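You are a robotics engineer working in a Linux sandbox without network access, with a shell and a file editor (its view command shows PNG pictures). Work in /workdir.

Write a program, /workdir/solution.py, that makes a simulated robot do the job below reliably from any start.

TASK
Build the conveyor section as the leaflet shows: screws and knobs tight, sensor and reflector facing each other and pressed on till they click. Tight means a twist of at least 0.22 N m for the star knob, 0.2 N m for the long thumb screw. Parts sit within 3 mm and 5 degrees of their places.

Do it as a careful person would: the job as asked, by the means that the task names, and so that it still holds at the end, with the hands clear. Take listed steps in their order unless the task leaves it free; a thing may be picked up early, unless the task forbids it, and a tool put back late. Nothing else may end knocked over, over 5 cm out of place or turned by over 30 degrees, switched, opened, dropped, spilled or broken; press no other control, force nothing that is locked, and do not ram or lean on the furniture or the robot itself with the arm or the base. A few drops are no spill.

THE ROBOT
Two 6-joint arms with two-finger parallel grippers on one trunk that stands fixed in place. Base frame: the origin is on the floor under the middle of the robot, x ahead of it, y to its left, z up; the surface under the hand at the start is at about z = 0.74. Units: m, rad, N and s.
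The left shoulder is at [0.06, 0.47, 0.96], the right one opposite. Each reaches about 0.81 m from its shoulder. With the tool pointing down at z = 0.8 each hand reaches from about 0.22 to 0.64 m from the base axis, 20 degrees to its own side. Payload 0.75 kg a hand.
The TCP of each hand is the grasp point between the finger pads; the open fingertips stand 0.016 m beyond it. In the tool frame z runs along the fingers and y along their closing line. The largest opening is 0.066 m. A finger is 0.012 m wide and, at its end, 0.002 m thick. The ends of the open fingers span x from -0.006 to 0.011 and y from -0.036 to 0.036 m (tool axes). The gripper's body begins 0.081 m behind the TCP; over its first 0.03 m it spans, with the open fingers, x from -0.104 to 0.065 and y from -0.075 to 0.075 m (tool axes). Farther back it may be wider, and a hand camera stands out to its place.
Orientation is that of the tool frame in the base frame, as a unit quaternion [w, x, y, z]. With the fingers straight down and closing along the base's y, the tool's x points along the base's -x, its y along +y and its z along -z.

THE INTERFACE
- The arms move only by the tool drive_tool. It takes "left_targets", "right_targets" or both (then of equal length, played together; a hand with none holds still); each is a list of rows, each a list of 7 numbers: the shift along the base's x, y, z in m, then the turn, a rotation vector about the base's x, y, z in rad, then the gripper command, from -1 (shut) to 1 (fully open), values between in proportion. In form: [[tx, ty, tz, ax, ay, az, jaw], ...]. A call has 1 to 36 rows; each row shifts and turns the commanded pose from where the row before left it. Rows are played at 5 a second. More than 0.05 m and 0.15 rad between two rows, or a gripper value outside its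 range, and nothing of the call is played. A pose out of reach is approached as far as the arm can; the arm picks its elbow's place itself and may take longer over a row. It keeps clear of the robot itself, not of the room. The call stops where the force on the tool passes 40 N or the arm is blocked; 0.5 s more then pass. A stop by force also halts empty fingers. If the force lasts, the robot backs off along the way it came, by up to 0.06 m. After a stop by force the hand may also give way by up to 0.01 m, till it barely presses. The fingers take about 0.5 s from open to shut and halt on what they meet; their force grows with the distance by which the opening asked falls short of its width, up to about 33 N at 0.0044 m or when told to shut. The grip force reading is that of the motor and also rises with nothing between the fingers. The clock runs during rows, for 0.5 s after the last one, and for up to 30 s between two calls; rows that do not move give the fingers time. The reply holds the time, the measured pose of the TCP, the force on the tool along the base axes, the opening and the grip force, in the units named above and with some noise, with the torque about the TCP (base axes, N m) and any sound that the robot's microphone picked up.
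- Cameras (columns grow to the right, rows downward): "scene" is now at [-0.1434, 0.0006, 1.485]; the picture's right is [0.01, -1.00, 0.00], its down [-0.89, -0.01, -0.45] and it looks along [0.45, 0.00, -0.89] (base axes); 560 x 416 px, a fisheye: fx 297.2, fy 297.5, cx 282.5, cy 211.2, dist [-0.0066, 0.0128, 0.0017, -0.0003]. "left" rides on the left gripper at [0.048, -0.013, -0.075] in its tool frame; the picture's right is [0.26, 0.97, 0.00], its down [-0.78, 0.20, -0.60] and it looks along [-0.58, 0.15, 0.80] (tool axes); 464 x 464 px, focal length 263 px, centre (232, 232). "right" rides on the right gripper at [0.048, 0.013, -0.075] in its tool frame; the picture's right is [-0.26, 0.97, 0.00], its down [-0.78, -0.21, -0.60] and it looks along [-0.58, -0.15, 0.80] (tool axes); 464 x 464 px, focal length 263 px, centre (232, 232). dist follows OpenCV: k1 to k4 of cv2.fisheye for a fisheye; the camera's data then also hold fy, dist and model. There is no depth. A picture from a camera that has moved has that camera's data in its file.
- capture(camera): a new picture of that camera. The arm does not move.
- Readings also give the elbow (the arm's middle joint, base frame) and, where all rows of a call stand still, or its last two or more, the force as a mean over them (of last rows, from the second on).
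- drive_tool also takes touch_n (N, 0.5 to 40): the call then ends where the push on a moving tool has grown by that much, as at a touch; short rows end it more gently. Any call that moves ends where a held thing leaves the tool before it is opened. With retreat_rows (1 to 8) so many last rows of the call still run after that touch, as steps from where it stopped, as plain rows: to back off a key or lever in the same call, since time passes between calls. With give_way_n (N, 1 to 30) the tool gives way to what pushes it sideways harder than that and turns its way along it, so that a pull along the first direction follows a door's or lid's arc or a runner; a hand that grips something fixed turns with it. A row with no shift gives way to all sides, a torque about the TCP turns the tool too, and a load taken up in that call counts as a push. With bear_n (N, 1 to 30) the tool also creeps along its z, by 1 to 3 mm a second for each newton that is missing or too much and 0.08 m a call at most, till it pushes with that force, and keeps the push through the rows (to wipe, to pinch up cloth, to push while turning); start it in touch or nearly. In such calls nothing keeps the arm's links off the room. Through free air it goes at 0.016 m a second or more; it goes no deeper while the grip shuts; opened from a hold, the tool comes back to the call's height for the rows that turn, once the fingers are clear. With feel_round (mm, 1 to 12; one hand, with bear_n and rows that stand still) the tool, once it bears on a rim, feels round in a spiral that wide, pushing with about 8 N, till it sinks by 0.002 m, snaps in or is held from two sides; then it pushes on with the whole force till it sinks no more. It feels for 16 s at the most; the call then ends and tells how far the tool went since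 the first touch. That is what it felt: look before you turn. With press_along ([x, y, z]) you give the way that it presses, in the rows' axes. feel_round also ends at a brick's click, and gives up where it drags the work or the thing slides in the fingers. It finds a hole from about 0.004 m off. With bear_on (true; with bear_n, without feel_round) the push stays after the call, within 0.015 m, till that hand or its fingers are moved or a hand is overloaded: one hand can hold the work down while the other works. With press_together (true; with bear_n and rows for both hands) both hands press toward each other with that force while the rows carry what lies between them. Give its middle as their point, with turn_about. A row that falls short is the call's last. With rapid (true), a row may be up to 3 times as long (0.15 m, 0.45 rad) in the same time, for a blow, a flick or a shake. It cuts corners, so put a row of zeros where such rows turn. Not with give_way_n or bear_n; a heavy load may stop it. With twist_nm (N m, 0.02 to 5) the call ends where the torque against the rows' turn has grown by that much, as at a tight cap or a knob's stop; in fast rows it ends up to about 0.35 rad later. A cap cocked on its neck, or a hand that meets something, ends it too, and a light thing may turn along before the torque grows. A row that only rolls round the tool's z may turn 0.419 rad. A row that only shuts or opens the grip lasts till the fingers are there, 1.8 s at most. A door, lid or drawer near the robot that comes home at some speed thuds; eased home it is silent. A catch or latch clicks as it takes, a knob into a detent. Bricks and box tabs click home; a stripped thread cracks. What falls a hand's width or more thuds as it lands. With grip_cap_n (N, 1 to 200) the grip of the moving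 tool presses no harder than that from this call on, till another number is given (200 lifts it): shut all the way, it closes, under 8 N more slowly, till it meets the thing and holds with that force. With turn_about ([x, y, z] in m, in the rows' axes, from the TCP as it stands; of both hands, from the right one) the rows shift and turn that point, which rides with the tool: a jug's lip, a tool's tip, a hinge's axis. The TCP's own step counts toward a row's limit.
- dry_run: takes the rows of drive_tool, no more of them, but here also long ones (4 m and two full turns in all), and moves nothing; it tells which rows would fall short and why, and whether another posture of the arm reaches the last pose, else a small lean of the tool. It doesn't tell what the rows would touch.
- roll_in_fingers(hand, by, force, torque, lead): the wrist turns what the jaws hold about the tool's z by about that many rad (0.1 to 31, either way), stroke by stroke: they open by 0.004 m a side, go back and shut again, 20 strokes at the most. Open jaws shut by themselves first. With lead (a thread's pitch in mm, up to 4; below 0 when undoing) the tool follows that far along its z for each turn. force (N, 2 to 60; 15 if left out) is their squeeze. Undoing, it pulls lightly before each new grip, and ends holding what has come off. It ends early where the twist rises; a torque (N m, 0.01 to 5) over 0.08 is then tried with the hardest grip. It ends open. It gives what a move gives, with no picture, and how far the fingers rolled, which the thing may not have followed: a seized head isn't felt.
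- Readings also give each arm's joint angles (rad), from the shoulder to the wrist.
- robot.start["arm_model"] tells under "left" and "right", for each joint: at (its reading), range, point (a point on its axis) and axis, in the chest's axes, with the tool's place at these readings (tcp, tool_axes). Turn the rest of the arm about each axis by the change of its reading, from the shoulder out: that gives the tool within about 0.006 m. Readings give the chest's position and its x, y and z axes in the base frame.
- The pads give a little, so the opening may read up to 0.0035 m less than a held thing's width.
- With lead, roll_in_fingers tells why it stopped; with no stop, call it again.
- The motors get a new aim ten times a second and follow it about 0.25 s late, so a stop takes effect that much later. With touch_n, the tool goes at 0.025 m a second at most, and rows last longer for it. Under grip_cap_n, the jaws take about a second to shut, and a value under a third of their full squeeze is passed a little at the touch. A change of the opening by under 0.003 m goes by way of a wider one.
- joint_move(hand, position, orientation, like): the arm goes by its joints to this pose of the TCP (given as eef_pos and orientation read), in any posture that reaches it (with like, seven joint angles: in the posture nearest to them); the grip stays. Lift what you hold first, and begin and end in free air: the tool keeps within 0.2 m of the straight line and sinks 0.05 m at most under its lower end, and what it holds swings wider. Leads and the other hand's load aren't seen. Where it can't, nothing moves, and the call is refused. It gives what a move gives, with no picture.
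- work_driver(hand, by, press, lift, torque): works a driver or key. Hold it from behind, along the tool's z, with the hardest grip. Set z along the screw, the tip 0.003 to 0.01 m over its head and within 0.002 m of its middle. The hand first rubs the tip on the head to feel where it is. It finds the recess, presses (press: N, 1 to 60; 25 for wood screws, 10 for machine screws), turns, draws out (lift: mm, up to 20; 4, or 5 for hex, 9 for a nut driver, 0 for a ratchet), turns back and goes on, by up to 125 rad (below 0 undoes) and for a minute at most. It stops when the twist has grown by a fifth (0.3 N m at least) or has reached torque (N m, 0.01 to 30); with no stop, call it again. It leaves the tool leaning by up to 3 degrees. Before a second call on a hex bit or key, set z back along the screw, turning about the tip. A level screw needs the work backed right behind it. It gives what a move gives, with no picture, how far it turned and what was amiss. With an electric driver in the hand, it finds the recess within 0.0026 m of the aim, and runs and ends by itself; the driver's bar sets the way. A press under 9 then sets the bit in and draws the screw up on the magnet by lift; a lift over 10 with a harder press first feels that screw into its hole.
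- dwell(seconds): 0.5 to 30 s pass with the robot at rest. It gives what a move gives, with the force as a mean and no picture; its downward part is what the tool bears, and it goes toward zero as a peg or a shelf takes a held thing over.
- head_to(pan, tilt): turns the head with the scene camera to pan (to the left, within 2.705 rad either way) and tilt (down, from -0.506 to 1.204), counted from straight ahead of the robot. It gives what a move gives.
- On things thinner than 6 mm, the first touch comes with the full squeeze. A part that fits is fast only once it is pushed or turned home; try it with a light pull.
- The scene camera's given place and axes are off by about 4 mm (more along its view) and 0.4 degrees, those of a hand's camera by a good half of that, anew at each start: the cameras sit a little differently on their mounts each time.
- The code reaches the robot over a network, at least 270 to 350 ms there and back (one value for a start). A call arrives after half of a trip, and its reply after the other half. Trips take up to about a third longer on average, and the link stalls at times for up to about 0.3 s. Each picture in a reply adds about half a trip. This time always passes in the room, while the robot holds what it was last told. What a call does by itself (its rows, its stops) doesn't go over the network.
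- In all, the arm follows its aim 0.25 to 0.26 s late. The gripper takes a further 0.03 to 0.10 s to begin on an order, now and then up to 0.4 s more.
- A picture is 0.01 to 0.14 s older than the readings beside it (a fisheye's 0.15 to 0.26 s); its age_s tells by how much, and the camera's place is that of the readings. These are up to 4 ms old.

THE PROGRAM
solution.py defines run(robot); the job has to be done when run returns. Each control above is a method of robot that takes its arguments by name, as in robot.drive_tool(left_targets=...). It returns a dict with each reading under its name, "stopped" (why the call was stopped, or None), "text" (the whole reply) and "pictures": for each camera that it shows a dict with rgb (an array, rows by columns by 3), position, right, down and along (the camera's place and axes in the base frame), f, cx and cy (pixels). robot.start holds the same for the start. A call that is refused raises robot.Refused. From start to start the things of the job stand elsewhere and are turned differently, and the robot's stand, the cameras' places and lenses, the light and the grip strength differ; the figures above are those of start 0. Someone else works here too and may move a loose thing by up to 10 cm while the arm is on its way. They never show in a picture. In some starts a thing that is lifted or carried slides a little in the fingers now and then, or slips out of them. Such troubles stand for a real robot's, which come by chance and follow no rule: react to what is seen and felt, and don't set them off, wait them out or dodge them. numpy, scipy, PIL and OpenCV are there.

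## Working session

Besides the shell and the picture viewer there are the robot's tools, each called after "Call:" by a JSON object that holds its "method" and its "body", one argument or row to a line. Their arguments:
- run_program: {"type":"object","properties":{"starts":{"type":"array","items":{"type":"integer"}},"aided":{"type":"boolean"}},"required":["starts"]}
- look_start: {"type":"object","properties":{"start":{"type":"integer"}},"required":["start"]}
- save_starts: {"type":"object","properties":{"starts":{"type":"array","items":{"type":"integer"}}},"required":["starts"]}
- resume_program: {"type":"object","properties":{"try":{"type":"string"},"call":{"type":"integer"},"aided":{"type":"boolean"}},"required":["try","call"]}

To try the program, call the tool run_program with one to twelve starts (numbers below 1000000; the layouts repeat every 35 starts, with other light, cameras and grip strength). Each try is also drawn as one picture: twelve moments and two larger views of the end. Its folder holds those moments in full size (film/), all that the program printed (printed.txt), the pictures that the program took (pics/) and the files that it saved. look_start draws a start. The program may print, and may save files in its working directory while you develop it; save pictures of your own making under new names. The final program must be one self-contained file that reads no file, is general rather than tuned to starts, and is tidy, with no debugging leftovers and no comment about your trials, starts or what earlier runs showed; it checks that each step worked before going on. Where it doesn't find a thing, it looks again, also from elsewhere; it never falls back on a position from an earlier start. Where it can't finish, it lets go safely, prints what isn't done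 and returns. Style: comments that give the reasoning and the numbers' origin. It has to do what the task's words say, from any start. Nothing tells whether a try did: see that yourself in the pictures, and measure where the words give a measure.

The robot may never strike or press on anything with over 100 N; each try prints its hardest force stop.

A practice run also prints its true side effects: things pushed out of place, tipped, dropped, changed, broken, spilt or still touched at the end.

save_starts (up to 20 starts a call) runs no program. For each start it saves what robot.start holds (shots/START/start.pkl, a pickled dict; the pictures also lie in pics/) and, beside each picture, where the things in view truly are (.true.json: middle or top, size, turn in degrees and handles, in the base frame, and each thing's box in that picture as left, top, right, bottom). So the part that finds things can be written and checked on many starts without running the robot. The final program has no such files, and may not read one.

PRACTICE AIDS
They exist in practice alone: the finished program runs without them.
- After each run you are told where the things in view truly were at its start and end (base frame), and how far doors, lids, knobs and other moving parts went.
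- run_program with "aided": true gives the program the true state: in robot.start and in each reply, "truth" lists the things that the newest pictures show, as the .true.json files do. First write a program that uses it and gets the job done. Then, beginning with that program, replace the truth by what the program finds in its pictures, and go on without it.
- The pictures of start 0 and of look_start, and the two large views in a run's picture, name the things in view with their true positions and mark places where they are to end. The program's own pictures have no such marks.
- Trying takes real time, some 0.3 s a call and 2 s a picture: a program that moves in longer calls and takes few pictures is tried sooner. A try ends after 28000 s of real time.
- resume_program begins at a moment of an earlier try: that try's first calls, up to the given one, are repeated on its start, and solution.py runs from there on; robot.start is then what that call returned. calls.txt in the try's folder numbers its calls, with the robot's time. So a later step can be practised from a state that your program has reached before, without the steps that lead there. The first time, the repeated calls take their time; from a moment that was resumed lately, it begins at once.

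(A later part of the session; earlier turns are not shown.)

View /workdir/runs/041_start1081/film.png

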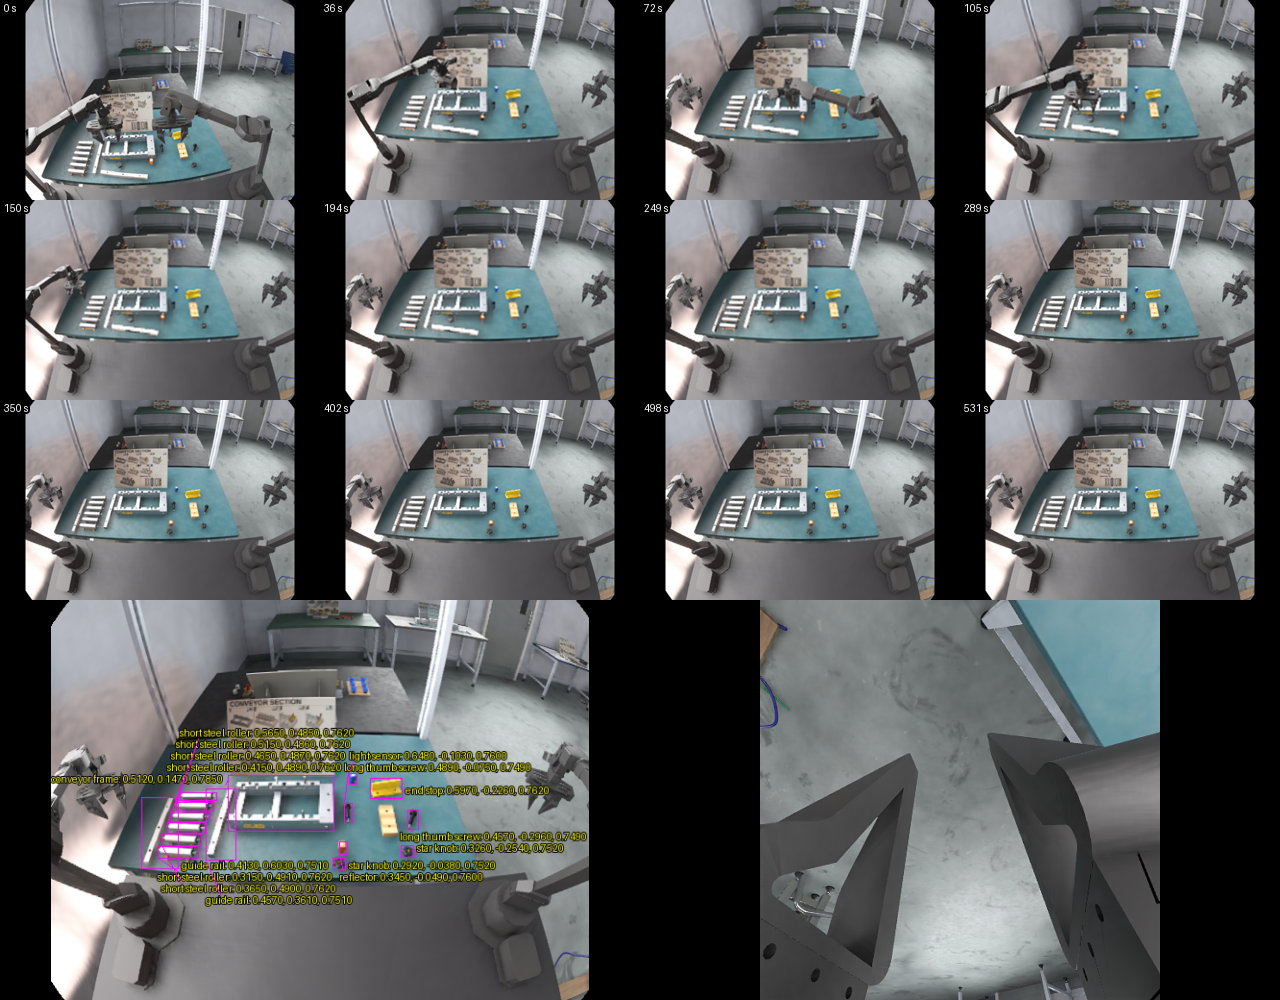

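```bash
cd /workdir; cat src/p6_bench.py
```

```text
# ---------------------------------------------------------------- moving about and looking

SPARE = 0.012  # how much wider than a part the fingers come down
DECK = np.array([0.212, 0.833])  # front and top of the deck under the arms, with the berth that dry_run shows it is given


@lru_cache(maxsize=None)
def hand_points(width_mm):
    """Points on the fingers, and a coarser grid on the gripper's body and camera, in the tool frame."""
    fingers = []
    for m in (-1, 1):
        for z in np.arange(16, -64, -5.0):
            back = 16 - z
            for x, y in ((8.3 + 0.25 * back, 0), (8.3 + 0.2 * back, 1 + 0.46 * back),
                         (-2 - 0.36 * back, 0.1 * back), (-2 - 0.3 * back, 1 + 0.46 * back)):
                fingers.append((x, m * (width_mm / 2 + y), z))
        fingers += [(x, m * (width_mm / 2 + y), z) for y in (8, 20, 33, 46) for x, z in ((22, -43), (33, -56))]
    xs, ys = np.linspace(-104, 65, 13), np.linspace(-75, 75, 11)
    body = [(x, y, z) for x in xs for y in ys for z in (-81, -110, -140)
            if z == -81 or x in xs[[0, -1]] or y in ys[[0, -1]]]
    body += [(x, y, -68) for x in (38, 52) for y in (-30, -15, 0, 15, 30)]
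    body += [(x, y, z) for x in (-35, 35) for y in (-35, 35) for z in (-175, -215)]  # the wrist
    return np.array(fingers) * MM, np.array(body) * MM


def clearance(points, solids, least=0.02):
    """The least distance of the points from the table, the deck and the solids (shape, pose), up to a limit."""
    least = min(least, points[:, 2].min() - TABLE, np.linalg.norm((points[:, ::2] - DECK).clip(0), axis=1).min())
    for shape, T in solids:
        local = carry(inv(T), points)
        near = ((local > shape.bounds[0] - least) & (local < shape.bounds[1] + least)).all(1)
        if near.any():
            least = min(least, shape.distance(local[near]).min())
    return least


def cramp(T, width, solids):
    """What it costs that the hand at T is close to the solids; infinite if it is too close.
    The arm's few degrees of error move its body more than its fingers, so that needs more room."""
    fingers, body = (clearance(carry(T, points), solids, 0.012) / MM for points in hand_points(round(width / MM)))
    if fingers < 1.5 or body < 4:
        return np.inf
    return max(1 - fingers / 5, (11 - body) / 5, 0) + 2 * max(7.5 - body, 0)


def viewpoint(arm, point, distance, yaw=0.0, lean=0.0, tip=0.0):
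    """A tool pose that shows the point above the fingers in the picture. The tool leans away
    from the shoulder at least by lean, and further if it cannot reach otherwise."""
    for lean in np.arange(lean, 60 * DEG, 3 * DEG):
        R = rot(EZ * arm.azimuth(point)) @ rot(EY * -lean) @ rot(EX * tip) @ rot(EZ * yaw) @ DOWN
        sight = unit([-0.27, 0.1 * SIGN[arm.side], 1])
        T = pose(R, point - R @ (sight * distance + arm.mount[:3, 3]))
        if arm.stretch(T) < 0.585:
            break
    return T


def moved_lengthwise(view, thing, found):
    """The sides of a long part still fit after it has been moved along itself, but its true pose fits far better."""
    slides = np.outer(np.r_[-100:-15:2, 16:101:2] * MM, found.T[:3, :3] @ thing.shape.lengthwise)
    moved = best_slides([view], thing.shape, spins(found.T, EZ, (-1, 0, 1)), slides, 1)[0]
    return fit(view, thing.shape, moved, thing.kind.freedom(0.01), reaches=(4, 3, 2, 1.5, 1.5)).score > found.score + 0.12


class Bench:
    """What is known of the things on the table, and the looking that keeps it true."""

    def __init__(self, rig):
        self.rig, self.arms, self.things = rig, list(rig.arms.values()), []
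        self.busy = None  # the arm that is out over the table
        self.head_fix = np.eye(4)  # takes what the head's camera sees to where the hands find it
        self.top = None  # the cells of the bench's top
        self.lost_at = {}  # for a kind of part, where one last went missing

    def solids(self, without=None):
        for thing in self.things:
            if thing.seat is not None:
                thing.T = self.rig.frame @ thing.seat
        frame = [(FRAME, self.rig.frame)] if self.rig.spells else []
        return frame + [(t.shape, t.T) for t in self.things if t is not without]

    def nearest_arm(self, point, favour=0.03):
        """The arm that is out already counts as nearer by the favour."""
        return min(self.arms, key=lambda arm: norm(arm.shoulder - point) - favour * (arm is self.busy))

    def go(self, arm, goal):
        """Takes the hand to a pose, rising only where something is in the way. A part is carried low and slowly."""
        solids, start = self.solids(arm.thing), arm.tool()
        points = np.vstack(hand_points(round(max(arm.width(), (arm.jaw + 1) / 2 * OPEN) / MM)))
        steps = arm.route(goal, 0.024 if arm.thing else 0.04)
        floors = np.array([T[2, 3] for T in steps])
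        if arm.thing:
            points = np.vstack([points, carry(arm.held, arm.thing.shape.skin)])
            floors[1:-1] = floors.min()

        def clear(T):
            # The arm trails its rows, so the middle of a way needs more room than its ends. 21 mm clear the empty rack.
            room = min(0.021, 0.002 + 0.3 * min(norm(T[:3, 3] - end[:3, 3]) for end in (start, goal)))
            return clearance(carry(T, points), solids, 0.022) > room

        needs = np.array([floors[0]] + [next((z for z in np.arange(floor, 1.15, 0.008) if clear(at_height(T, z))), np.inf)
                                        for T, floor in zip(steps[1:], floors[1:])])
        if np.isinf(needs).any():
            raise Trouble(f"the {arm.side} arm found no clear way")
        # Rows cut corners, so the hand is up a row before each obstacle and stays up for a row after it.
        apart = np.abs(np.subtract.outer(*[np.arange(len(steps))] * 2))
        heights = (needs - 0.02 * (apart - 2 * (needs > floors)).clip(0)).max(1)
        over = [at_height(T, z) for T, z in zip(steps, heights)]
        up, down = (arm.line(A, B, 0.12) if abs(A[2, 3] - B[2, 3]) > 0.003 else [] for A, B in ((start, over[0]), (over[-1], goal)))
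        stopped = arm.follow(up + [inverse(arm.shoulder, T) for T in over[2::2]] + down)
        if stopped:
            raise Trouble(f"the {arm.side} arm was stopped on its way ({stopped})")

    def park(self, arm):
        self.go(arm, pose(rot(EZ * 0.5 * SIGN[arm.side]) @ DOWN, (0.3, 0.6 * SIGN[arm.side], 1.0)))

    def use(self, arm):
        """Only one arm is out over the table at a time."""
        if self.busy not in (None, arm):
            self.park(self.busy)
        self.busy = arm

    def look(self, arm, without=None):
        view = arm.look()
        view.screens = self.solids(without)
        return view

    def look_at(self, kind, T, distance, arm=None, yaw=0.0):
        """A hand picture of a place. Long parts get to lie across the picture, where the fingers hide none of them."""
        centre = carry(T, kind.shape.middle)
        arm = arm or self.nearest_arm(centre)
        if kind in (RAIL, ROLLER, STOP):
            yaw += np.clip(wrap(2 * (heading(T) - arm.azimuth(centre)) + math.pi * (kind is not STOP)) / 2, -1.1, 1.1)
        self.use(arm)
        if not arm.thing:
            arm.set_jaws(OPEN)
        self.go(arm, viewpoint(arm, centre, distance, yaw))
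        return self.look(arm)

    def overview(self, pan=0.0, tilt=0.85):
        """The whole bench from the head, with the arms out of the way."""
        self.use(None)
        self.rig.call("head_to", pan=pan, tilt=tilt)
        self.rig.call("dwell", seconds=0.5)
        view = View(self.rig.call("capture", camera="scene")["pictures"]["scene"])
        view.T = self.head_fix @ view.T
        return Overview(view)

    # -- the frame

    def find_frame(self):
        """Finds the leaflet, which is in the way of the hands, and the frame."""
        for pan, tilt in ((0, 0.85), (0.25, 1.0), (-0.25, 0.7)):
            sight = self.overview(pan, tilt)
            leaflet = sight.find_large(LEAFLET, 0.77, range(-40, 41, 2))
            if leaflet.score > 0.5:  # true fits score over 0.6
                self.things = [t for t in self.things if t.kind is not LEAFLET] + [Thing(LEAFLET, leaflet.T)]
                sight.view.blind |= sight.silhouette(LEAFLET.shape, leaflet.T)
            frame = sight.find_large(BASE, 0.48, range(0, 360, 3))
            self.rig.note("scene frame", sight.view, frame, Thing(BASE, frame.T))
            if frame.score > 0.38:  # true fits score over 0.45, false ones about 0.3
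                self.rig.frame_moved(0.01, 0.02, flat(*frame.T[:2, 3], heading(frame.T)))
                return
        raise Trouble("the frame was not found")

    def sight_frame(self, view, least=None):
        """Finds the frame in a hand picture and feeds it to the filter. Gives its pose as seen, or None."""
        rig = self.rig
        prior = rig.frame_prior(view)
        deviation = np.sqrt(np.diag(np.linalg.inv(prior)))
        if deviation[3:5].max() > 0.7 * DEG:
            starts = search_aim(view, FRAME, rig.frame)
        elif deviation[:2].max() > 2.5 * MM:
            starts = search(view, FRAME, rig.frame, 2.5 * deviation[:2].max(), np.linspace(-2.5, 2.5, 9) * deviation[5])
        else:
            starts = [rig.frame]
        fits = [fit(view, FRAME, T, prior, rig.frame, (8, 6, 4, 3, 2, 1.5, 1.5)) for T in starts]
        found = max(fits, key=lambda f: f.score, default=Fit(None))
        rig.note("frame", view, found, None)
        view.frame_score = found.score
        if found.count < 40 and deviation[:2].max() < 2.5 * MM:  # it is all but hidden, and was seen a moment ago
            return rig.frame
        if found.count < 40 or found.score < (least or 0.65 * rig.arms[view.side].keenness):
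            return None
        seen = inv(view.T) @ found.T
        rig.absorb(view, found)
        return view.T @ seen

    def calibrate(self, arm):
        """Looks at the frame from several sides, which shows how far each joint reads off."""
        self.use(arm)
        scores = []
        for yaw, lean, tip, distance in ((0, 15, 0, 0.32), (-55, 25, 15, 0.27), (55, 5, -15, 0.27), (0, 0, 0, 0.22),
                                         (30, 25, 0, 0.3), (-30, 10, 0, 0.3), (0, 30, 0, 0.35)):
            self.go(arm, viewpoint(arm, carry(self.rig.frame, (0, 0, 0.04)), distance, yaw * DEG, lean * DEG, tip * DEG))
            view = self.look(arm)
            arm.find_mount(view)
            if self.sight_frame(view, 0.44) is not None:  # true fits score 0.48 to 0.85
                scores.append(view.frame_score)
            if len(scores) == 4:
                arm.keenness = np.mean(scores)
                return
        raise Trouble(f"the {arm.side} hand camera could not make out the frame")

    def check_frame(self):
        """Looks at the frame from above. If it is not where it was, it is sought close by, and then from the head."""
        for attempt in range(3):
            view = self.look_at(BASE, self.rig.frame, 0.26 + 0.03 * attempt, self.busy)
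            if self.sight_frame(view) is not None:
                return
            self.rig.frame_moved(0.015, 0.06)
            if self.sight_frame(view) is not None:
                return
            if attempt == 1:
                self.find_frame()
        raise Trouble("the frame could not be made out")

    # -- the loose parts

    def missing(self, kind):
        return STOCK[kind][0] - sum(t.kind is kind for t in self.things)

    def take_stock(self, view, strictness=1.2):
        """Notes the missing parts that a hand picture shows whole: the large ones first, and the best fits first."""
        sight = Overview(view, self.top)
        sight.account_for(view.screens)
        self.rig.note("stock", view, Fit(None), None)
        near = grown(self.top, 5) & (np.linalg.norm(level(GRID, 0) - view.T[:3, 3], axis=2) < 0.48)
        for large in (True, False):
            finds = [(kind, found) for kind in STOCK if self.missing(kind) and (kind.shape.size > 0.1) == large
                     for found in sight.find(kind, self.missing(kind) + 2, near)]
            while finds:
                merits = [sight.merit(kind, found) / STOCK[kind][1] * (self.missing(kind) > 0) for kind, found in finds]
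                kind, found = finds.pop(np.argmax(merits))
                say("   merit %.2f" % max(merits), kind.name, carry(found.T, kind.shape.middle)[:2], "score %.2f" % found.score)
                if max(merits) < strictness:
                    break
                self.things.append(Thing(kind, found.T))
                sight.account_for([(kind.shape, found.T)])
                view.screens = view.screens + [(kind.shape, found.T)]

    def seek(self, kinds):
        """Looks closely wherever the head sees something that might be a missing part. What is still missing
        is sought again from other sides, all over the bench, and less and less strictly."""
        for yaw, strictness in ((0.0, 1.5), (0.8, 1.2), (-0.8, 0.85)):
            if not any(self.missing(kind) for kind in kinds):
                break
            sight = self.overview()
            self.top = sight.bench
            reach = np.min([np.linalg.norm(GRID - arm.shoulder[:2], axis=2) for arm in self.arms], 0) < 0.8
            for kind in kinds:
                sight.account_for(self.solids())
                for guess in sight.guesses(kind, 2 * STOCK[kind][0] + 3, grown(self.top, 5) & reach):
                    sight.account_for(self.solids())
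                    if self.missing(kind) and sight.tint(kind, guess) > 0.15:
                        say("guess", kind.name, guess[:2, 3], "%.2f" % sight.tint(kind, guess))
                        self.take_stock(self.look_at(kind, guess, 0.22 + 0.45 * kind.shape.size, yaw=yaw), strictness)
            for y, x in product((-0.5, -0.3, -0.1, 0.1, 0.3, 0.5), (0.33, 0.48, 0.63)) if yaw > 0 else ():
                if any(self.missing(kind) for kind in kinds if kind is not BLOCK):
                    say("sweep", x, y, [k.name for k in kinds if self.missing(k)])
                    self.take_stock(self.look_at(KNOB, flat(x, y), 0.33), strictness)

    def locate(self, view, thing, span, turns):
        """Fits a lying part near where it is thought to be; tells whether it is there."""
        if thing.kind is ROLLER and thing.seat is not None:  # its slot tells more than its shiny sides
            seen = self.sight_frame(view)
            thing.T = (self.rig.frame if seen is None else seen) @ thing.seat
            fits = [fit(view, thing.shape, thing.T, spread(0.7, 0.3), reaches=(3, 2, 1.5, 1.5))]
        else:
            view.screens = self.solids(thing)
            fits = [fit(view, thing.shape, T, thing.kind.freedom(span), reaches=(4, 3, 2, 1.5, 1.5))
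                    for rest in thing.kind.rests(thing.T) for T in search(view, thing.shape, rest, span, turns, 6)]
        found = max(fits, key=lambda f: f.score, default=Fit(None))
        self.rig.note(thing.name, view, found, thing)
        if thing.seat is None and thing.shape.size > 0.1 and found.count and moved_lengthwise(view, thing, found):
            return False
        if found.score < 0.5 * self.rig.arms[view.side].keenness or found.count < 0.35 * thing.shape.count:
            return False
        thing.T = found.T
        if thing.seat is not None:
            thing.seat = inv(self.rig.frame) @ found.T
        return True

    def inspect(self, thing, arm=None):
        """Looks at a part from above, to learn just how it lies. If it is gone, looks round the place for it."""
        view = self.look_at(thing.kind, thing.T, 0.17 + 0.3 * thing.shape.size, arm)
        turns = np.arange(0, 360 / thing.kind.turns, 8) if thing.kind.turns != 2 else np.arange(-6, 7, 2)
        if not self.locate(view, thing, 0.012, turns * DEG):
            self.lose(thing)
        return view

    def hunt(self, kind, spot, yaw=0.0):
        """Looks at a spot from three sides for a part that may lie there any way up, or on top of something."""
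        arm, sights = self.nearest_arm(spot), []
        self.use(arm)
        arm.set_jaws(OPEN)
        for turn, tip, distance in ((0, 0, 0.3), (-50, 22, 0.28), (50, -22, 0.28)):
            self.go(arm, viewpoint(arm, level(spot[:2], 0.02), distance, yaw + turn * DEG, tip=tip * DEG))
            view = self.look(arm)
            self.take_stock(view)
            if not self.missing(kind):
                return
            sights.append(Overview(view, self.top))
            sights[-1].account_for(view.screens)
        found = find_anyhow(sights, kind, spot)
        self.rig.note("hunt " + kind.name, view, found, Thing(kind, found.T)) if found.count else None
        if found.score > 0.53 * arm.keenness:  # false fits reach 0.48
            self.things.append(Thing(kind, righted(kind, found.T)))
            self.things[-1].doubtful = True

    def seek_near(self, thing, spot):
        """Forgets where a part was and looks for it round a spot. A hunt that led astray once is not repeated."""
        self.things.remove(thing)
        self.lost_at[thing.kind] = spot
        self.take_stock(self.look_at(KNOB, flat(*spot[:2]), 0.36))
        if self.missing(thing.kind) and not thing.doubtful:
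            self.hunt(thing.kind, spot)

    def lose(self, thing):
        self.seek_near(thing, thing.centre)
        raise Trouble(f"the {thing.name} is no longer where it was")

    def blocked(self):
        """The cells that are off the bench or taken by things that are not known, such as the rollers' rack."""
        sight = self.overview()
        sight.account_for(self.solids(), 3)
        return sight.blocked()

    def free_places(self, thing, kept_clear):
        """Poses in which a part would lie on free bench, each with a cost that is higher if it is cramped."""
        kind, places = thing.kind, []
        free = ~(self.blocked() | cells_under(self.solids(thing)) | kept_clear)
        for yaw in np.arange(0, 180, {RAIL: 10, KNOB: 180, STOP: 30}.get(kind, 45)) * DEG:
            fits, roomy = (overlap(free, grown(footprint(kind, yaw), cells))[::3, ::3] > 0.999 for cells in (5, 7))
            for half in (0, math.pi)[:1 + (kind.turns == 1)]:
                T = kind.lying(0, 0, yaw + half)
                places += [(0.1 * (not wide), shifted(T, (*point, 0))) for point, wide in zip(GRID[::3, ::3][fits], roomy[fits])]
        return places
```

```bash
cd /workdir; grep -v "lead " runs/041_start1081/log.txt | cut -c1-200 | sed -n 1,110p | grep -v "merit\|guess\|stock\|mount"; ls runs/041_start1081/ runs/041_start1081/pics | tail -50 | tr '\n' ' '; cat dev/all.sh; ls dev
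```

```text
== checkpoint 0 finding the parts t=0
  12.7 p1 scene frame scene score 0.60 n 972 [0. 0. 0. 0. 0. 0.]
  35.5 p2 frame left score 0.73 n 537 [ 4.8 27.9 -3.5  4.7 -0.9 -3.9]
  40.3 p3 frame left score 0.73 n 703 [ 0.5 -0.4  0.5 -0.2 -0.2  0.1]
  46.6 p4 frame left score 0.75 n 732 [-0.  -0.2  0.6  0.1  0.1 -0.1]
  50.1 p5 frame left score 0.75 n 653 [ 0.3  0.1 -0.2  0.1  0.  -0.1]
  60.9 p6 frame right score 0.68 n 706 [ 4.  30.1 13.5  1.8 -3.6  4.9]
  65.7 p7 frame right score 0.68 n 728 [ 3.1  0.3  1.9  0.4 -0.4 -0.3]
  71.9 p8 frame right score 0.66 n 758 [-0.2  0.2  0.1  0.2 -0.   0.2]
  76.2 p9 frame right score 0.67 n 612 [-0.4 -0.2 -0.8  0.1  0.1  0. ]
== checkpoint 51 bringing the frame near t=186
pull 11.0 left [-0.02 -0.08  0.05] [0.51 0.14] to [0.39 0.21] -89 (np.float64(2.0394076995114094), np.float64(-0.01479140616511454)) ['guide rail', 'guide rail', 'star knob', 'reflector']
 203.1 p20 guide rail left score 0.96 n 273 [ 0.1  0.2  0.1  0.  -0.   0.1]
shift guide rail [0.41 0.6  0.74] 0 left 0.05 1
 217.6 p21 guide rail left score 0.87 n 184 [ 0.2  0.9  0.1  0.1 -0.3  0.1]
  grip 21.6 of 22.0 [ 2.2 -1.9  0.8 -0.3 -0.4 -0.2]
   slid? 0.84 0.87 156 [ 2.2 -0.4 -0.7 -0.3  0.6 -0.2]
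 224.5 p22 held guide rail left score 0.84 n 157 [ 0.1  1.5 -0.2  0.3 -0.1  0.1]
   slid? 0.82 0.86 155 [ 2.1 -0.3 -0.5 -0.4  0.6 -0.2]
 230.9 p23 held guide rail left score 0.82 n 157 [-1.3 -0.2 -0.1  0.2  0.5  0.2]
  set down [ 1.5  0.3  2.3  0.3 -0.1  0.1]
 243.2 p24 star knob left score 0.58 n 152 [ 1.  -0.1  0.3 -0.  -0.  71.2]
shift star knob [ 0.29 -0.04  0.74] 0 left 0.02 1
 254.8 p25 star knob left score 0.61 n 148 [-0.6  0.8  0.7  0.  -0.  -0. ]
  grip 35.0 of 35.0 [-1.1  0.2  0.   0.1  0.2 -0. ]
   slid? 0.67 0.70 124 [-0.  -0.1 -1.1  0.   0.1 -0.1]
 262.4 p26 held star knob left score 0.67 n 124 [  0.4  -0.2   0.3  -0.1  -0.1 -23.9]
   slid? 0.69 0.70 124 [-0.  -0.1 -0.9  0.   0.2 -0. ]
 267.0 p27 held star knob left score 0.69 n 124 [-0.1 -0.4  0.3 -0.1  0.   0. ]
  set down [ 0.4 -0.2 -1.4 -0.1 -0.2  0. ]
 279.6 p28 reflector left score 0.78 n 143 [-0.4  0.1 -0.1  0.1  0.   0.4]
shift reflector [ 0.34 -0.05  0.74] -90 right 0.46 2
 295.8 p29 reflector right score 0.76 n 154 [ 3.5 -1.3  0.6 -0.1 -0.1 -0.1]
  grip 23.2 of 24.0 [ 1.2  2.6  3.1  0.5 -0.3 -0.1]
   slid? 0.79 0.80 98 [-2.3  0.2  0.3  0.  -0.5  0.5]
 304.5 p30 held reflector right score 0.79 n 98 [ 0.  -2.   0.  -0.3  0.  -0.3]
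   slid? 0.65 0.77 95 [-3.2 -0.1  1.8  0.  -0.4 -0.1]
 311.9 p31 held reflector right score 0.77 n 95 [ 0.1  3.2 -1.8  0.4 -0.   0.1]
  set down [-0.1  0.3  0.1  0.   0.1  0.5]
 330.5 p32 guide rail left score 0.96 n 262 [-0.4  0.6  0.6 -0.  -0.   0.1]
TROUBLE bringing the frame near no place was found to put the guide rail out of the way 
== checkpoint 129 bringing the frame near t=339
pull 9.9 left [ 0.08 -0.08  0.04] [0.51 0.14] to [0.41 0.15] -104 (np.float64(2.309540629572072), np.float64(-0.01222381047698895)) ['guide rail']
 360.7 p33 guide rail left score 0.96 n 261 [ 0.   0.3  0.2 -0.  -0.   0. ]
TROUBLE bringing the frame near no place was found to put the guide rail out of the way 
== checkpoint 138 bringing the frame near t=369
pull 9.9 left [ 0.08 -0.08  0.04] [0.51 0.14] to [0.41 0.15] -104 (np.float64(2.309540629572072), np.float64(-0.01222381047698895)) ['guide rail']
 392.8 p34 guide rail left score 0.96 n 260 [-0.  -0.2  0.1 -0.  -0.   0. ]
126_left.json 126_left.png 131_scene.json 131_scene.png 133_right.json 133_right.png 141_right.json 141_right.png 143_right.json 143_right.png 153_left.json 153_left.png 157_scene.json 157_scene.png 160_scene.json 160_scene.png 162_left.json 162_left.png 167_scene.json 167_scene.png 170_scene.json 170_scene.png 172_left.json 172_left.png 176_scene.json 176_scene.png 179_scene.json 179_scene.png 181_left.json 181_left.png 185_scene.json 185_scene.png 188_scene.json 188_scene.png 190_left.json 190_left.png 194_scene.json 194_scene.png 197_scene.json 197_scene.png 199_left.json 199_left.png 203_scene.json 203_scene.png 206_scene.json 206_scene.png 208_left.json 208_left.png 212_scene.json 212_scene.png #!/bin/bash
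cd /workdir; cat src/p*.py dev/dbg.py dev/o2.py > /tmp/o2.py; export OMP_NUM_THREADS=1; L=(${@:-$(seq 0 34)}); A=(); B=(); for i in ${!L[@]}; do if ((i%2)); then A+=(${L[$i]}); else B+=(${L[$i]}); fi; done
(timeout 570 python3 /tmp/o2.py ${A[@]} > /tmp/o2a.log 2>&1 &  timeout 570 python3 /tmp/o2.py ${B[@]} > /tmp/o2b.log 2>&1; wait); sort -n /tmp/o2a.log /tmp/o2b.log | cut -c1-260
all.sh
b1.py
b2.py
b3.py
b4.py
base.py
c1.pkl
c1.py
c2.py
c3.py
c4.py
c5.py
c6.pkl
c6.py
collect.py
crop.py
d1.py
d2.py
dbg.py
drops.py
e1.py
e2.py
e3.py
e4.py
e5.py
e6.py
ed.py
eyes.pkl
f1.py
f2.pkl
f2.py
f3.pkl
f3.py
f4.py
f5.py
f6.py
f7.py
f8.py
fixa.pkl
fixb.pkl
g1.py
g2.py
g3.py
h1.py
inject.py
kin.py
kin0.py
lint.py
m.png
modes.py
mon.sh
mont.py
norollers.py
o1.py
o2.py
o3.py
off.py
p1.py
plot.py
rep.py
resume.py
rp.py
s1.py
s10.py
s11.py
s2.py
s3.py
s4.py
s5.py
s6.py
s7.py
s8.py
s9.py
summ.py
summ2.py
t1.py
t2.py
t3.py
t4.py
t5.py
t6.py
t7.py
t9.py
vis0.py
x1.py
x2.py
x3.py
x4.py
x5.py
xl.py
y1.py
```

```bash
cd /workdir; cat src/p3_parts.py; cat src/p4_overview.py
```

```text
# ---------------------------------------------------------------- the parts
# Sizes (mm) were measured by fitting these outlines to close hand-camera pictures.

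SLOTS = [-148 + 50 * k for k in range(6)]  # along the frame, whose x points to the end plate
WALL_Y, WALL_TOP, AXLE_Z = 77, 56, 45.3
GUIDE_PIN, STUD, SENSOR_PIN = -123, -23, 77
STUD_TOP, SENSOR_PIN_TOP = 88, 90
PLATE_TOP, HOLE_X, HOLE_Y = 42, 157, 36


def frame_shape():
    s = Shape(5)
    for m in (-1, 1):
        inner, outer, back = m * 65.8, m * 88, m * 80  # a wall's two faces, and the back of its slots
        s.box((-173, inner, 7.5), (173, outer, 41.3))
        s.box((-173, back, 39), (127, outer, WALL_TOP))
        s.path((173, outer, 7.5), (-173, outer, 7.5), (-173, outer, WALL_TOP), (127, outer, WALL_TOP),
               (127, outer, 41.3), (173, outer, 41.3), (173, outer, 7.5))
        s.path((127, inner, 7.5), (-173, inner, 7.5), (-173, inner, WALL_TOP), (-173, outer, WALL_TOP))
        s.path((127, inner, 41.3), (127, inner, WALL_TOP), (127, outer, WALL_TOP))
        ends = [-173] + [x + e * 7.5 for x in SLOTS for e in (-1, 1)] + [127]
        for a, b in zip(ends[::2], ends[1::2]):
            s.path((a, inner, WALL_TOP), (b, inner, WALL_TOP))
            s.box((a, inner, 39), (b, outer, WALL_TOP))
            s.box((max(a - 2.8, -173), inner, 39), (min(b + 2.8, 127), outer, 52))
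        for x in SLOTS:
            s.path((x - 7.5, back, WALL_TOP), (x + 7.5, back, WALL_TOP))
            s.path((x - 4.7, inner, 41.3), (x + 4.7, inner, 41.3))
            for e in (-1, 1):
                s.path((x + e * 7.5, back, WALL_TOP), (x + e * 7.5, inner, WALL_TOP),
                       (x + e * 4.7, inner, 52), (x + e * 4.7, inner, 41.3))
                s.path((x + e * 4.7, inner, 52), (x + e * 4.7, back, 52))
        for x, top, radius in ((GUIDE_PIN, 76.5, 3.75), (STUD, STUD_TOP, 3.6), (SENSOR_PIN, SENSOR_PIN_TOP, 3.75)):
            s.rod((x, m * WALL_Y, WALL_TOP), top - WALL_TOP - 0.8, radius)
            s.ring((x, m * WALL_Y, top - 0.5), radius - 0.3)
        s.ring((HOLE_X, m * HOLE_Y, PLATE_TOP), 4)
    for x in (-155, -23):  # cross members
        s.box((x - 12, -66, 9), (x + 12, 66, 25.5))
        for e in (-12, 12):
            for z in (9, 25.5):
                s.path((x + e, -66, z), (x + e, 66, z))
    s.box((127, -67, 9), (173, 67, PLATE_TOP))
    s.path((127, -66, PLATE_TOP), (127, 66, PLATE_TOP))
    s.path((173, -88, PLATE_TOP), (173, 88, PLATE_TOP))
    return s


def roller_shape(half=61, radius=14, axle=3.6, end=78):
    s = Shape(3)
    s.rod((-half, 0, 0), 2 * half, radius, axis=0, rims=(0, 1))
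    s.rod((-end, 0, 0), end - half, axle, axis=0, rims=(0,))
    s.rod((half, 0, 0), end - half, axle, axis=0, rims=(1,))
    return s


def rail_shape(half=146, width=11, height=22, hole=4.5, holes_only=False):
    s = Shape(4)
    if not holes_only:
        s.box((-half, -width, 0), (half, width, height), edges=True)
    for x in (-100, 0, 100):
        s.ring((x, 0, height), hole)
    return s


def stop_shape(front=-22, wall=-14, back=14, base=8, half=55.8, top=44, hole=4.3, pad=-26, low=15, high=39, side=51):
    """The end stop, with its origin under the middle between its holes and its bumper toward -x."""
    s = Shape(3)
    profile = [(front, 0), (front, top), (wall, top), (wall, base), (back, base), (back, 0)]
    s.box((front, -half, 0), (wall, half, top))
    s.box((front, -half, 0), (back, half, base))
    s.box((pad, -side, low), (front + 1, side, high))
    for m in (-1, 1):
        s.path(*[(x, m * half, z) for x, z in profile + profile[:1]])
        s.ring((0, m * HOLE_Y, base), hole)
    for x, z in profile:
        s.path((x, -half, z), (x, half, z))
    s.path((pad, -side, high), (pad, -side, low), (pad, side, low), (pad, side, high))
    return s


def screw_shape(thread=16, neck=57, length=71, core=3.8, shank=6.9, head=12.6):
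    """The thumb screw, standing on its tip."""
    s = Shape(2)
    s.rod((0, 0, 0), thread, core, rims=(0,))
    s.rod((0, 0, thread), neck - thread, shank, rims=(0,))
    s.rod((0, 0, neck), length - neck, head, rims=(0, 1))
    return s


def knob_shape(hub=8.7, under=15.4, rim=22.8, top=25, mean=16.96, lobe=2.36, face=0.88, recess=0.32):
    """The star knob, with one of its five lobes toward x. Its top face and recess are smaller stars."""
    s = Shape(3)
    s.rod((0, 0, 0), under, hub, rims=(0,))
    turn = np.linspace(0, 2 * math.pi, 51)
    star = (mean + lobe * np.cos(5 * turn))[:, None] * np.c_[np.cos(turn), np.sin(turn)]
    for outline, z in ((star, under), (star, rim), (star * face, top), (star[::2] * recess, top)):
        s.path(*[(x, y, z) for x, y in outline])
    for size, low, high in ((1, under, rim), (face, rim, top)):
        s.rod((0, 0, low), high - low, size * (mean - lobe) - 0.3, outline=False)
        for tip in star[:50:10]:
            s.rod((*size * (tip - 6 * unit(tip)), low), high - low, size * 5.8, outline=False)
    return s


def eye_shape(lens, socket=9.9, low=(-9.9, -12, 13.9), high=(9.9, 12, 40.1), bend=1.6):
    """The light sensor or its reflector: a box with rounded edges on a socket. Its red lens or panel faces x,
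    like the white arrow on its top."""
    s = Shape(2)
    s.rod((0, 0, 0), low[2] + bend, socket, rims=(0,))
    for axis, along in enumerate(np.eye(3)):
        s.box(low + bend * (1 - along), high - bend * (1 - along))
        for corner in product(*[(low[k] + bend, high[k] - bend)[:1 + (k != axis)] for k in range(3)]):
            s.rod(corner, high[axis] - low[axis] - 2 * bend, bend, axis)
    s.path(*[(x, y, high[2]) for x, y in ((8.4, 0), (-6.1, 7.3), (-6.1, -7.3), (8.4, 0))])
    if lens:
        s.rod((high[0], 0, 28.2), 2, 6.3, axis=0, rims=(0, 1))
    else:
        s.box((0, -9.65, 17.6), (11.3, 9.65, 37.6))
        s.path(*[(11.3, m * 9.65, z) for m, z in ((-1, 17.6), (1, 17.6), (1, 37.6), (-1, 37.6), (-1, 17.6))])
    return s


def block_shape():
    s = Shape(4)
    s.box((-60, -25, 0), (60, 25, 20), edges=True)
    for x in (-35, 35):
        s.ring((x, 0, 20), 4.3)
    return s


def leaflet_shape():
    """An A3 board, with its origin in the middle of its lower edge."""
    s = Shape(10)
    s.box((0, -210, 0), (6, 210, 297))
    s.path((0, -210, 0), (0, 210, 0), (0, 210, 297), (0, -210, 297), (0, -210, 0))
    return s


FRAME = frame_shape()
PAD = np.array([3, 0, 10]) * MM  # the middle of the finger pads in the tool frame


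class Kind:
    """A kind of thing: how it looks, lies and is gripped.

    rest: its pose when it lies on the table at x = y = yaw = 0.
    turns: how many like poses it has in a full turn on the table."""

    def __init__(self, name, shape, rest, turns, grasps=()):
        self.name, self.shape, self.rest, self.turns = name, shape, rest, turns
        self.lobes = range(-32, 33, 8) if turns == 5 else [0]  # turns to try where only its outline tells them apart
        self.grasps = sorted(grasps, key=lambda g: g.cost + (g.lean / 34) ** 2)  # the likeliest first

    def freedom(self, span):
        """The prior for fitting it as it lies. A screw may rest on its tip or on its shoulder."""
        rise, tilt = (1.5, 2) if self is SCREW else (0.7, 0.3)
        return spread((span / MM, span / MM, rise), (tilt, tilt, 20))

    def rests(self, T):
        """The heights at which it may lie: a roller in its rack is 8 mm higher than one on the table."""
        if self is ROLLER and T[2, 3] < TABLE + 0.03 and abs(T[2, 0]) < 0.05:
            return [at_height(T, TABLE + z * MM) for z in (22, 14)]
        return [T]

    def lying(self, x, y, yaw):
        """Its pose on the table with its middle over x, y."""
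        T = flat(0, 0, yaw) @ self.rest
        return shifted(T, np.r_[[x, y] - carry(T, self.shape.middle)[:2], 0])

    def alike(self, T):
        """Poses that come to the same as T, since the part is round or alike at both ends."""
        if self is ROLLER:
            return [S for end in spins(T, EZ, (0, 180)) for S in spins(end, EX, range(-42, 43, 6))]
        return spins(T, EZ, range(0, 360, {SCREW: 12, KNOB: 30, RAIL: 180}.get(self, 360)))


# tool: the tool's pose in the part's frame. skews: by how many degrees the open fingers may come at it askew.
Grasp = namedtuple("Grasp", "tool width cost lean skews")


def grasps(point, width, yaws=(0, 180), leans=range(-60, 43, 6), cost=0.0, skews=(0,)):
    """Grasps with this point (mm) between the pads. The tool points along the part's -z, turned by
    each yaw and then leant about its closing line by each lean (degrees)."""
    turns = [(rot(EZ * yaw * DEG) @ DOWN @ rot(EY * lean * DEG), lean) for yaw in yaws for lean in leans]
    return [Grasp(pose(R, np.array(point) * MM - R @ PAD), width * MM, cost, lean, skews) for R, lean in turns]


ROLLER = Kind("roller", roller_shape(), at(z=14), 2,
              [g for x in (-30, 0, 30) for g in grasps((x, 0, 0), 28, cost=abs(x) / 8, skews=(0, -22, 22, -42, 42))])
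RAIL = Kind("guide rail", rail_shape(), at(), 2,
            [g for x in (-30, -15, 0, 15, 30) for g in grasps((x, 0, 13), 22, cost=abs(x) / 25)])
STOP = Kind("end stop", stop_shape(), at(), 1, grasps((-20, 0, 33), 12, (90, 270), skews=(0, -20, 20, -40, 40)))
# The screw lies on its head's rim and its tip. It is gripped with the camera on the tip's side.
SCREW = Kind("thumb screw", screw_shape(), at(z=3.5, R=rot(EY * 82 * DEG)), 1,
             grasps((0, 0, 64), 25, [0], range(-106, -39, 6))
             + grasps((-2, 0, 34), 14, [0], range(-124, -63, 6), 1.5, (0, -25, 25, -45, 45)))
# The knob is gripped with its axis on the tool's, so that the wrist alone can turn it.
KNOB = Kind("star knob", knob_shape(), at(), 5, grasps((-3, 0, 19.5), 35, [0]))
EYE_GRASPS = (grasps((0, 0, 30), 24, skews=(0, -12, 12))
              + grasps((0, 0, 34), 21, (90, 270), cost=0.3, skews=(0, -12, 12)))
SENSOR = Kind("light sensor", eye_shape(lens=True), at(), 1, EYE_GRASPS)
REFLECTOR = Kind("reflector", eye_shape(lens=False), at(), 1, EYE_GRASPS)
BASE = Kind("frame", FRAME, at(), 1)
BLOCK = Kind("wooden block", block_shape(), at(), 2)
LEAFLET = Kind("leaflet", leaflet_shape(), at(z=5, R=rot(EY * 30 * DEG)), 1)

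# How many there are of each kind, and the merit (see Overview) that parts true finds from false ones.
STOCK = {RAIL: (2, 0.33), STOP: (1, 0.25), BLOCK: (1, 0.24), ROLLER: (6, 0.22),
         SENSOR: (1, 0.1), REFLECTOR: (1, 0.17), SCREW: (2, 0.22), KNOB: (2, 0.24)}


class Thing:
    """Something on the bench. seat is its pose in the frame's axes, while it rests on the frame."""

    def __init__(self, kind, T):
        self.kind, self.shape, self.name, self.T, self.seat = kind, kind.shape, kind.name, T, None
        self.doubtful = False  # it was found in an odd pose, and no grip has yet borne that out
        self.caught = self.tight = False  # of a thread

    @property
    def centre(self):
        return carry(self.T, self.shape.middle)

# ---------------------------------------------------------------- finding things in a wide view

CELL = 0.003
GRID = np.stack(np.meshgrid(np.arange(0.18, 0.95, CELL), np.arange(-0.81, 0.81, CELL), indexing="ij"), -1)


def blur(a, sigma):
    return cv2.GaussianBlur(a.astype(np.float32), (0, 0), sigma)


def grown(mask, cells):
    return cv2.dilate(mask.astype(np.uint8), cv2.getStructuringElement(cv2.MORPH_ELLIPSE, (2 * cells + 1,) * 2)) > 0


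def ramp(value, low, high):
    return np.clip((value - low) / (high - low), 0, 1)


def level(points, height):
    """Points of the plan, at a height over the table."""
    return np.concatenate([points, np.full((*points.shape[:-1], 1), TABLE + height)], -1)


@lru_cache(maxsize=None)
def footprint(kind, yaw):
    """The cells under a lying part, in a window round its middle."""
    half = round(kind.shape.size / 2 / CELL) + 8
    if yaw:
        turn = cv2.getRotationMatrix2D((half, half), yaw / DEG, 1)
        return cv2.warpAffine(footprint(kind, 0).astype(np.float32), turn, (2 * half + 1,) * 2) > 0.5
    window = np.stack(np.meshgrid(*[np.arange(-half, half + 1) * CELL] * 2, indexing="ij"), -1)
    back = inv(kind.lying(0, 0, 0))
    return kind.shape.hides(carry(back, level(window, 0).reshape(-1, 3)), carry(back, 99 * EZ), 0).reshape(2 * half + 1, -1)


def cells_under(solids):
    cells = np.zeros(GRID.shape[:2], bool)
    for shape, T in solids:
        for corners in shape.solids:
            outline = np.round((carry(T, corners)[:, :2] - GRID[0, 0]) / CELL).astype(np.int32)
            cv2.fillConvexPoly(cells.view(np.uint8), cv2.convexHull(outline[:, ::-1].copy()), 1)
    return cells


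def overlap(image, mask):
    """The mean of an image under a mask, for every place of the mask."""
    return cv2.filter2D(image.astype(np.float32), -1, mask / mask.sum(), borderType=cv2.BORDER_CONSTANT)


class Overview:
    """What stands out from the bench in a picture. The bench's colour changes smoothly with light and
    sheen, so it is followed outward from its bluest-green patches for as long as no edge is met."""

    def __init__(self, view, bench=None):
        """bench: the cells of the bench's top, if they are known already."""
        self.view = view
        r, g, b = np.moveaxis(np.log(view.rgb.astype(np.float32) + 10), -1, 0)
        colour = blur(np.stack([(r + g + b) / 3, r - g, g - b], -1), 0.6)
        soft = blur(colour, 0.9)
        slope = np.hypot(cv2.Sobel(soft, -1, 1, 0), cv2.Sobel(soft, -1, 0, 1)).max(2) / 8
        central = self.covered((np.abs(GRID - (0.55, 0)) < (0.22, 0.6)).all(2) if bench is None else bench) & (slope < 0.03)
        if central.sum() < 200:
            central = slope <= np.median(slope)
        teal = central & (colour[..., 1] < np.percentile(colour[central][:, 1], 20) + 0.15)
        teal &= np.abs(colour[..., 2] - np.median(colour[teal][:, 2])) < 0.12
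        bare = teal = ~grown(~teal, 1)
        for _ in range(12):
            small = cv2.resize(np.dstack([colour * bare[..., None], bare]), None, fx=0.5, fy=0.5,
                               interpolation=cv2.INTER_AREA)
            small = blur(small, 1.8) + 0.02 * blur(small, 6) + 1e-4 * small.mean((0, 1))
            bright, red, yellow = np.moveaxis(colour - cv2.resize(small[..., :3] / small[..., 3:], r.shape[::-1]), -1, 0)
            # Grey parts differ from the bench by 0.25 to 0.4 in log red over green; shadows darken it by up to 0.5.
            odd = np.max([red / 0.22, bright / 0.4, -bright / 0.75, np.abs(yellow) / 0.25], 0).clip(0, 1)
            smooth = (odd < 0.4) & (slope < 0.04) & (view.blind == 0)
            patches = cv2.connectedComponents(smooth.astype(np.uint8), connectivity=4)[1]
            bare = np.isin(patches, patches[teal]) & smooth
        self.bare = self.plan(bare | (odd < 0.4) & grown(bare, 2) & (bright > -0.2), 0) > 0.5
        self.odd, self.dark = odd, ramp(bright, 0.6, -0.1)
        plain = odd * ramp(np.abs(yellow), 0.4, 0.25)
        warm = ramp(yellow, 0.1, 0.25)  # strong light washes the colours out, so these are lenient
        self.signs = {BASE: odd, LEAFLET: odd, ROLLER: plain, RAIL: plain * ramp(bright, -0.2, 0.4),
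                      STOP: odd * (0.4 + 0.3 * warm + 0.3 * ramp(yellow, 0.4, 0.7)), BLOCK: odd * (0.55 + 0.45 * warm),
                      SENSOR: ramp(yellow, -0.08, -0.3), REFLECTOR: warm * ramp(red, 0.35, 0.7),
                      KNOB: plain * ramp(bright, 0.7, 0.2), SCREW: np.maximum(plain, ramp(bright, -0.3, -0.7))}
        if bench is None:
            hull = cv2.convexHull(np.argwhere(self.bare | (np.abs(GRID - (0.55, 0)) < 0.01).all(2))[:, ::-1].astype(np.int32))
            bench = ~grown(cv2.fillConvexPoly(np.zeros(self.bare.shape, np.uint8), hull, 1) == 0, 2)
        self.bench, self.on_bench = bench, self.covered(bench)
        self.open = view.blind == 0  # pixels that are not yet accounted for

    def covered(self, cells):
        """The pixels that show these cells of the table."""
        pixels = self.view.pixels(level(GRID[cells], 0))
        mask = np.zeros(self.view.blind.shape, bool)
        mask[tuple(np.round(pixels[self.view.sees(pixels)]).astype(int).T[::-1])] = True
        return ~grown(~grown(mask, 4), 4)

    def plan(self, image, height):
        """An image of the picture's size, laid out on GRID at a height over the table."""
        pixels = self.view.pixels(level(GRID, height)).astype(np.float32)
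        return cv2.remap(image.astype(np.float32), pixels, None, cv2.INTER_LINEAR)

    def silhouette(self, shape, T):
        mask = np.zeros(self.view.blind.shape, np.uint8)
        for corners in shape.solids:
            pixels = self.view.pixels(carry(T, corners)).clip(-2000, 2500)
            cv2.fillConvexPoly(mask, cv2.convexHull(np.round(pixels).astype(np.int32)), 1)
        return mask > 0

    def account_for(self, solids, margin=2):
        for shape, T in solids:
            self.open = self.open & ~grown(self.silhouette(shape, T), margin)

    def guesses(self, kind, keep, allowed):
        """The likeliest poses of a lying part: its colour fills its footprint, and the bench shows round it."""
        height = carry(kind.lying(0, 0, 0), kind.shape.middle)[2] - TABLE + 0.006 * (kind is ROLLER)
        inside, around = (self.plan(a * self.open * self.on_bench, height) for a in (self.signs[kind], self.odd))
        best, yaws = np.zeros(inside.shape), np.zeros(inside.shape)
        for yaw in np.arange(0, math.pi, max(0.015 / kind.shape.size, 4 * DEG)) if kind.shape.size > 0.07 else [0]:
            body = footprint(kind, yaw)
            score = overlap(inside, body) * (1 - 0.7 * overlap(around, grown(body, 4 if kind is ROLLER else 6) & ~grown(body, 1)))
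            yaws[score > best] = yaw
            best = np.maximum(best, score)
        best *= allowed
        while keep and best.max() > 0.12:
            k = np.unravel_index(np.argmax(best), best.shape)
            yield raised(kind.lying(*GRID[k], yaws[k]), 0.006 * (kind is ROLLER))
            best[np.linalg.norm((GRID - GRID[k]) @ rot(EZ * yaws[k])[:2, :2] / (0.02 + kind.shape.size / 6, 0.025), axis=2) < 1] = 0
            keep -= 1

    def blocked(self):
        """The cells beyond the bench or under something that is not accounted for. Shadows stand out less than that."""
        return grown(~grown(self.plan(self.odd * self.open, 0.004) < 0.85, 1), 1) | ~self.bench

    def find_large(self, kind, x, turns):
        """The frame or the leaflet, by its edges alone, anywhere near the middle of the bench."""
        starts = search(self.view, kind.shape, kind.lying(x, 0.03, 0), 0.24, np.array(turns) * DEG, 8)
        fits = [fit(self.view, kind.shape, T, kind.freedom(0.02), reaches=(4, 2.5, 1.5, 1.5)) for T in starts]
        best = max(fits, key=lambda f: f.score * self.tint(kind, f.T), default=Fit(None))
        if kind is BASE and best.count:  # end for end it looks much the same, so that is always tried too
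            turned = search(self.view, FRAME, best.T, 0.008, [math.pi], 3)
            fits = [best] + [fit(self.view, FRAME, T, kind.freedom(0.02), reaches=(4, 2.5, 1.5, 1.5)) for T in turned]
            best = max(fits, key=lambda f: f.score)
        return best

    def find(self, kind, keep, allowed):
        """Edge fits of a lying part round the likeliest places."""
        step = min(0.008 / kind.shape.size, 12 * DEG)
        if kind.shape.size < 0.1:
            span, turns = 0.3 * kind.shape.size, np.arange(0, 2 * math.pi / kind.turns, step)
        else:
            span, turns = 0.015, [k * step + half for k in range(-3, 4) for half in (0, math.pi)[:3 - kind.turns]]
        for guess in self.guesses(kind, keep, allowed):
            yield max((fit(self.view, kind.shape, T, kind.freedom(span), reaches=(4, 2.5, 1.5, 1.5))
                       for rest in kind.rests(guess) for T in search(self.view, kind.shape, rest, span, turns, 4)),
                      key=lambda f: f.score, default=Fit(guess))

    def tint(self, kind, T):
        """How much of a part's silhouette has its colour and is not yet accounted for.
        A part may overhang the bench, but the floor there tells less."""
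        mask = self.silhouette(kind.shape, T) & (self.view.blind == 0)
        return float((self.signs[kind] * self.open * (0.5 + 0.5 * self.on_bench))[mask].mean()) if mask.any() else 0.0

    def marks(self, kind):
        """Where the picture has a part's colour, whatever it lies on. Known things of that colour count little."""
        marks = self.signs[kind] * (self.dark if kind in (KNOB, SCREW) else 1)
        return marks * np.where(self.open, 1, 0.6 if kind in (KNOB, SCREW, STOP) else 1)

    def marked(self, kind, T):
        mask = self.silhouette(kind.shape, T) & (self.view.blind == 0)
        return self.signs[kind][mask].mean() if mask.any() else 0.5

    def merit(self, kind, found):
        """How well a fit stands for a part that is seen whole: its edges match, it has the colour, and the bench
        shows beyond both its ends. (An outline also fits on a piece of something longer, but then that goes on.)"""
        mask = self.silhouette(kind.shape, found.T)
        if not found.count or self.view.sees(self.view.pixels(carry(found.T, kind.shape.skin))).mean() < 0.97:
            return 0.0
        unseen = self.view.blind > 0
        ring = grown(mask, 6) & ~grown(mask, 2) & (self.open & self.on_bench | unseen)
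        body = np.argwhere(mask)
        lengthwise = np.linalg.eigh(np.cov(body.T))[1][:, 1]
        along, odd = np.argwhere(ring) @ lengthwise, np.maximum(self.odd, unseen)[ring]
        ends = along < (body @ lengthwise).min() + 1, along > (body @ lengthwise).max() - 1
        return found.score * self.tint(kind, found.T) * (1 - max(odd[end].sum() / (end.sum() + 3) for end in ends))


def cube(reach_mm, step_mm):
    return np.array(list(product(np.arange(-reach_mm, reach_mm + 0.1, step_mm) * MM, repeat=3)))


def find_anyhow(sights, kind, spot):
    """Finds a part that may lie any way up, and on or against other things, in several pictures of one spot.
    Long parts are sought by their edges, and all but the longest also where their colour shows in all the pictures."""
    views, shape, groups = [sight.view for sight in sights], kind.shape, []
    solids = views[0].screens
    for view in views:
        view.mute_known()

    def in_room(points):
        return np.all([other.distance(carry(inv(T), points)) > 0 for other, T in solids], 0) & (points[:, 2] > TABLE)

    if shape.size > 0.07:
        for sight, height in zip(sights, (0.025, 0.003, 0.05)):
            lying = raised(kind.lying(*spot[:2], 0), height)
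            starts = search(sight.view, shape, lying, 0.12, np.arange(0, 2 * math.pi / kind.turns, 0.008 / shape.size), 4)
            if kind.turns == 2:  # a dull side has faint edges, but still stands out from the bench
                for guess in sight.guesses(kind, 2, np.linalg.norm(GRID - spot[:2], axis=2) < 0.25):
                    starts += search(sight.view, shape, guess, 0.012, np.arange(-10, 11, 2) * DEG, 1)
            for T in starts:
                middle, axis = carry(T, shape.middle), T[:3, :3] @ shape.lengthwise
                ray = unit(middle - sight.view.T[:3, 3])
                slides = np.array([(a * ray + b * axis) * MM for a in range(-45, 46, 3) for b in range(-28, 29, 4)])
                tilts = [swivelled(T, middle, unit(np.cross(EZ, axis)) * tilt * DEG) for tilt in range(-36, 37, 3)]
                groups.append(best_slides(views, shape, tilts, slides, 2))
    if kind not in (ROLLER, RAIL):
        cells = cube(140, 4)
        cells = cells[(cells[:, 2] > 0.006) & (cells[:, 2] < 0.11)] + (*spot[:2], TABLE)
        odds = np.ones(len(cells))
        for sight in sights:
            pixels = sight.view.pixels(cells)
            seen = sight.view.sees(pixels)
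            i = np.round(pixels).astype(int) * seen[:, None]
            odds *= np.where(seen, blur(sight.marks(kind), 5)[i[:, 1], i[:, 0]], 0.3)
        odds *= in_room(cells)
        ups = [unit(up) for up in product((-1, 0, 1), repeat=3) if any(up)]
        turns = [rot(EZ * yaw * DEG) @ Rotation.align_vectors([EZ], [up])[0].as_matrix() for up in ups
                 for yaw in range(0, 360, 10 if kind is STOP else 20)]
        for _ in range(3):
            centre = cells[np.argmax(odds)]
            odds[np.linalg.norm(cells - centre, axis=1) < 0.6 * shape.size] = 0
            poses = [pose(R, centre - R @ shape.middle) for R in turns]
            groups.append(best_slides(views, shape, poses, cube(12, 4) * (1 + 0.6 * (shape.size > 0.07)), 8))

    def judged(T):
        found = fit(views, shape, T, spread(5, 10), reaches=(4, 3, 2, 1.5, 1.5))
        inside = carry(found.T, shape.middle + 0.7 * (shape.skin - shape.middle))
        found.score *= ramp(in_room(inside).mean(), 0.7, 0.95) * ramp(found.count / shape.count, 0.4, 1.4)
        found.score *= 0.5 + 0.5 * np.mean([sight.marked(kind, found.T) for sight in sights])
        return found

    fits = []
    for poses in groups:
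        for step in np.array([0.012, 0.008, 0.005]) / shape.size:
            turned = [swivelled(T, carry(T, shape.middle), m * axis * step) for T in poses for axis in np.eye(3) for m in (-1, 1)]
            poses = best_slides(views, shape, poses + turned, cube(4, 2), min(len(poses), 4))
        fits += map(judged, poses)
    # A fit may have caught a highlight for an edge, or be a little off lengthwise, so the best are jogged.
    for keep in (3, 1):
        for found in sorted(fits, key=lambda f: -f.score)[:keep]:
            middle = carry(found.T, shape.middle)
            for axis in np.r_[found.T[:3, :3].T, -found.T[:3, :3].T]:
                fits += map(judged, (shifted(found.T, axis * 4 * MM), swivelled(found.T, middle, axis * 0.008 / shape.size)))
    return max(fits, key=lambda f: f.score, default=Fit(None))
```

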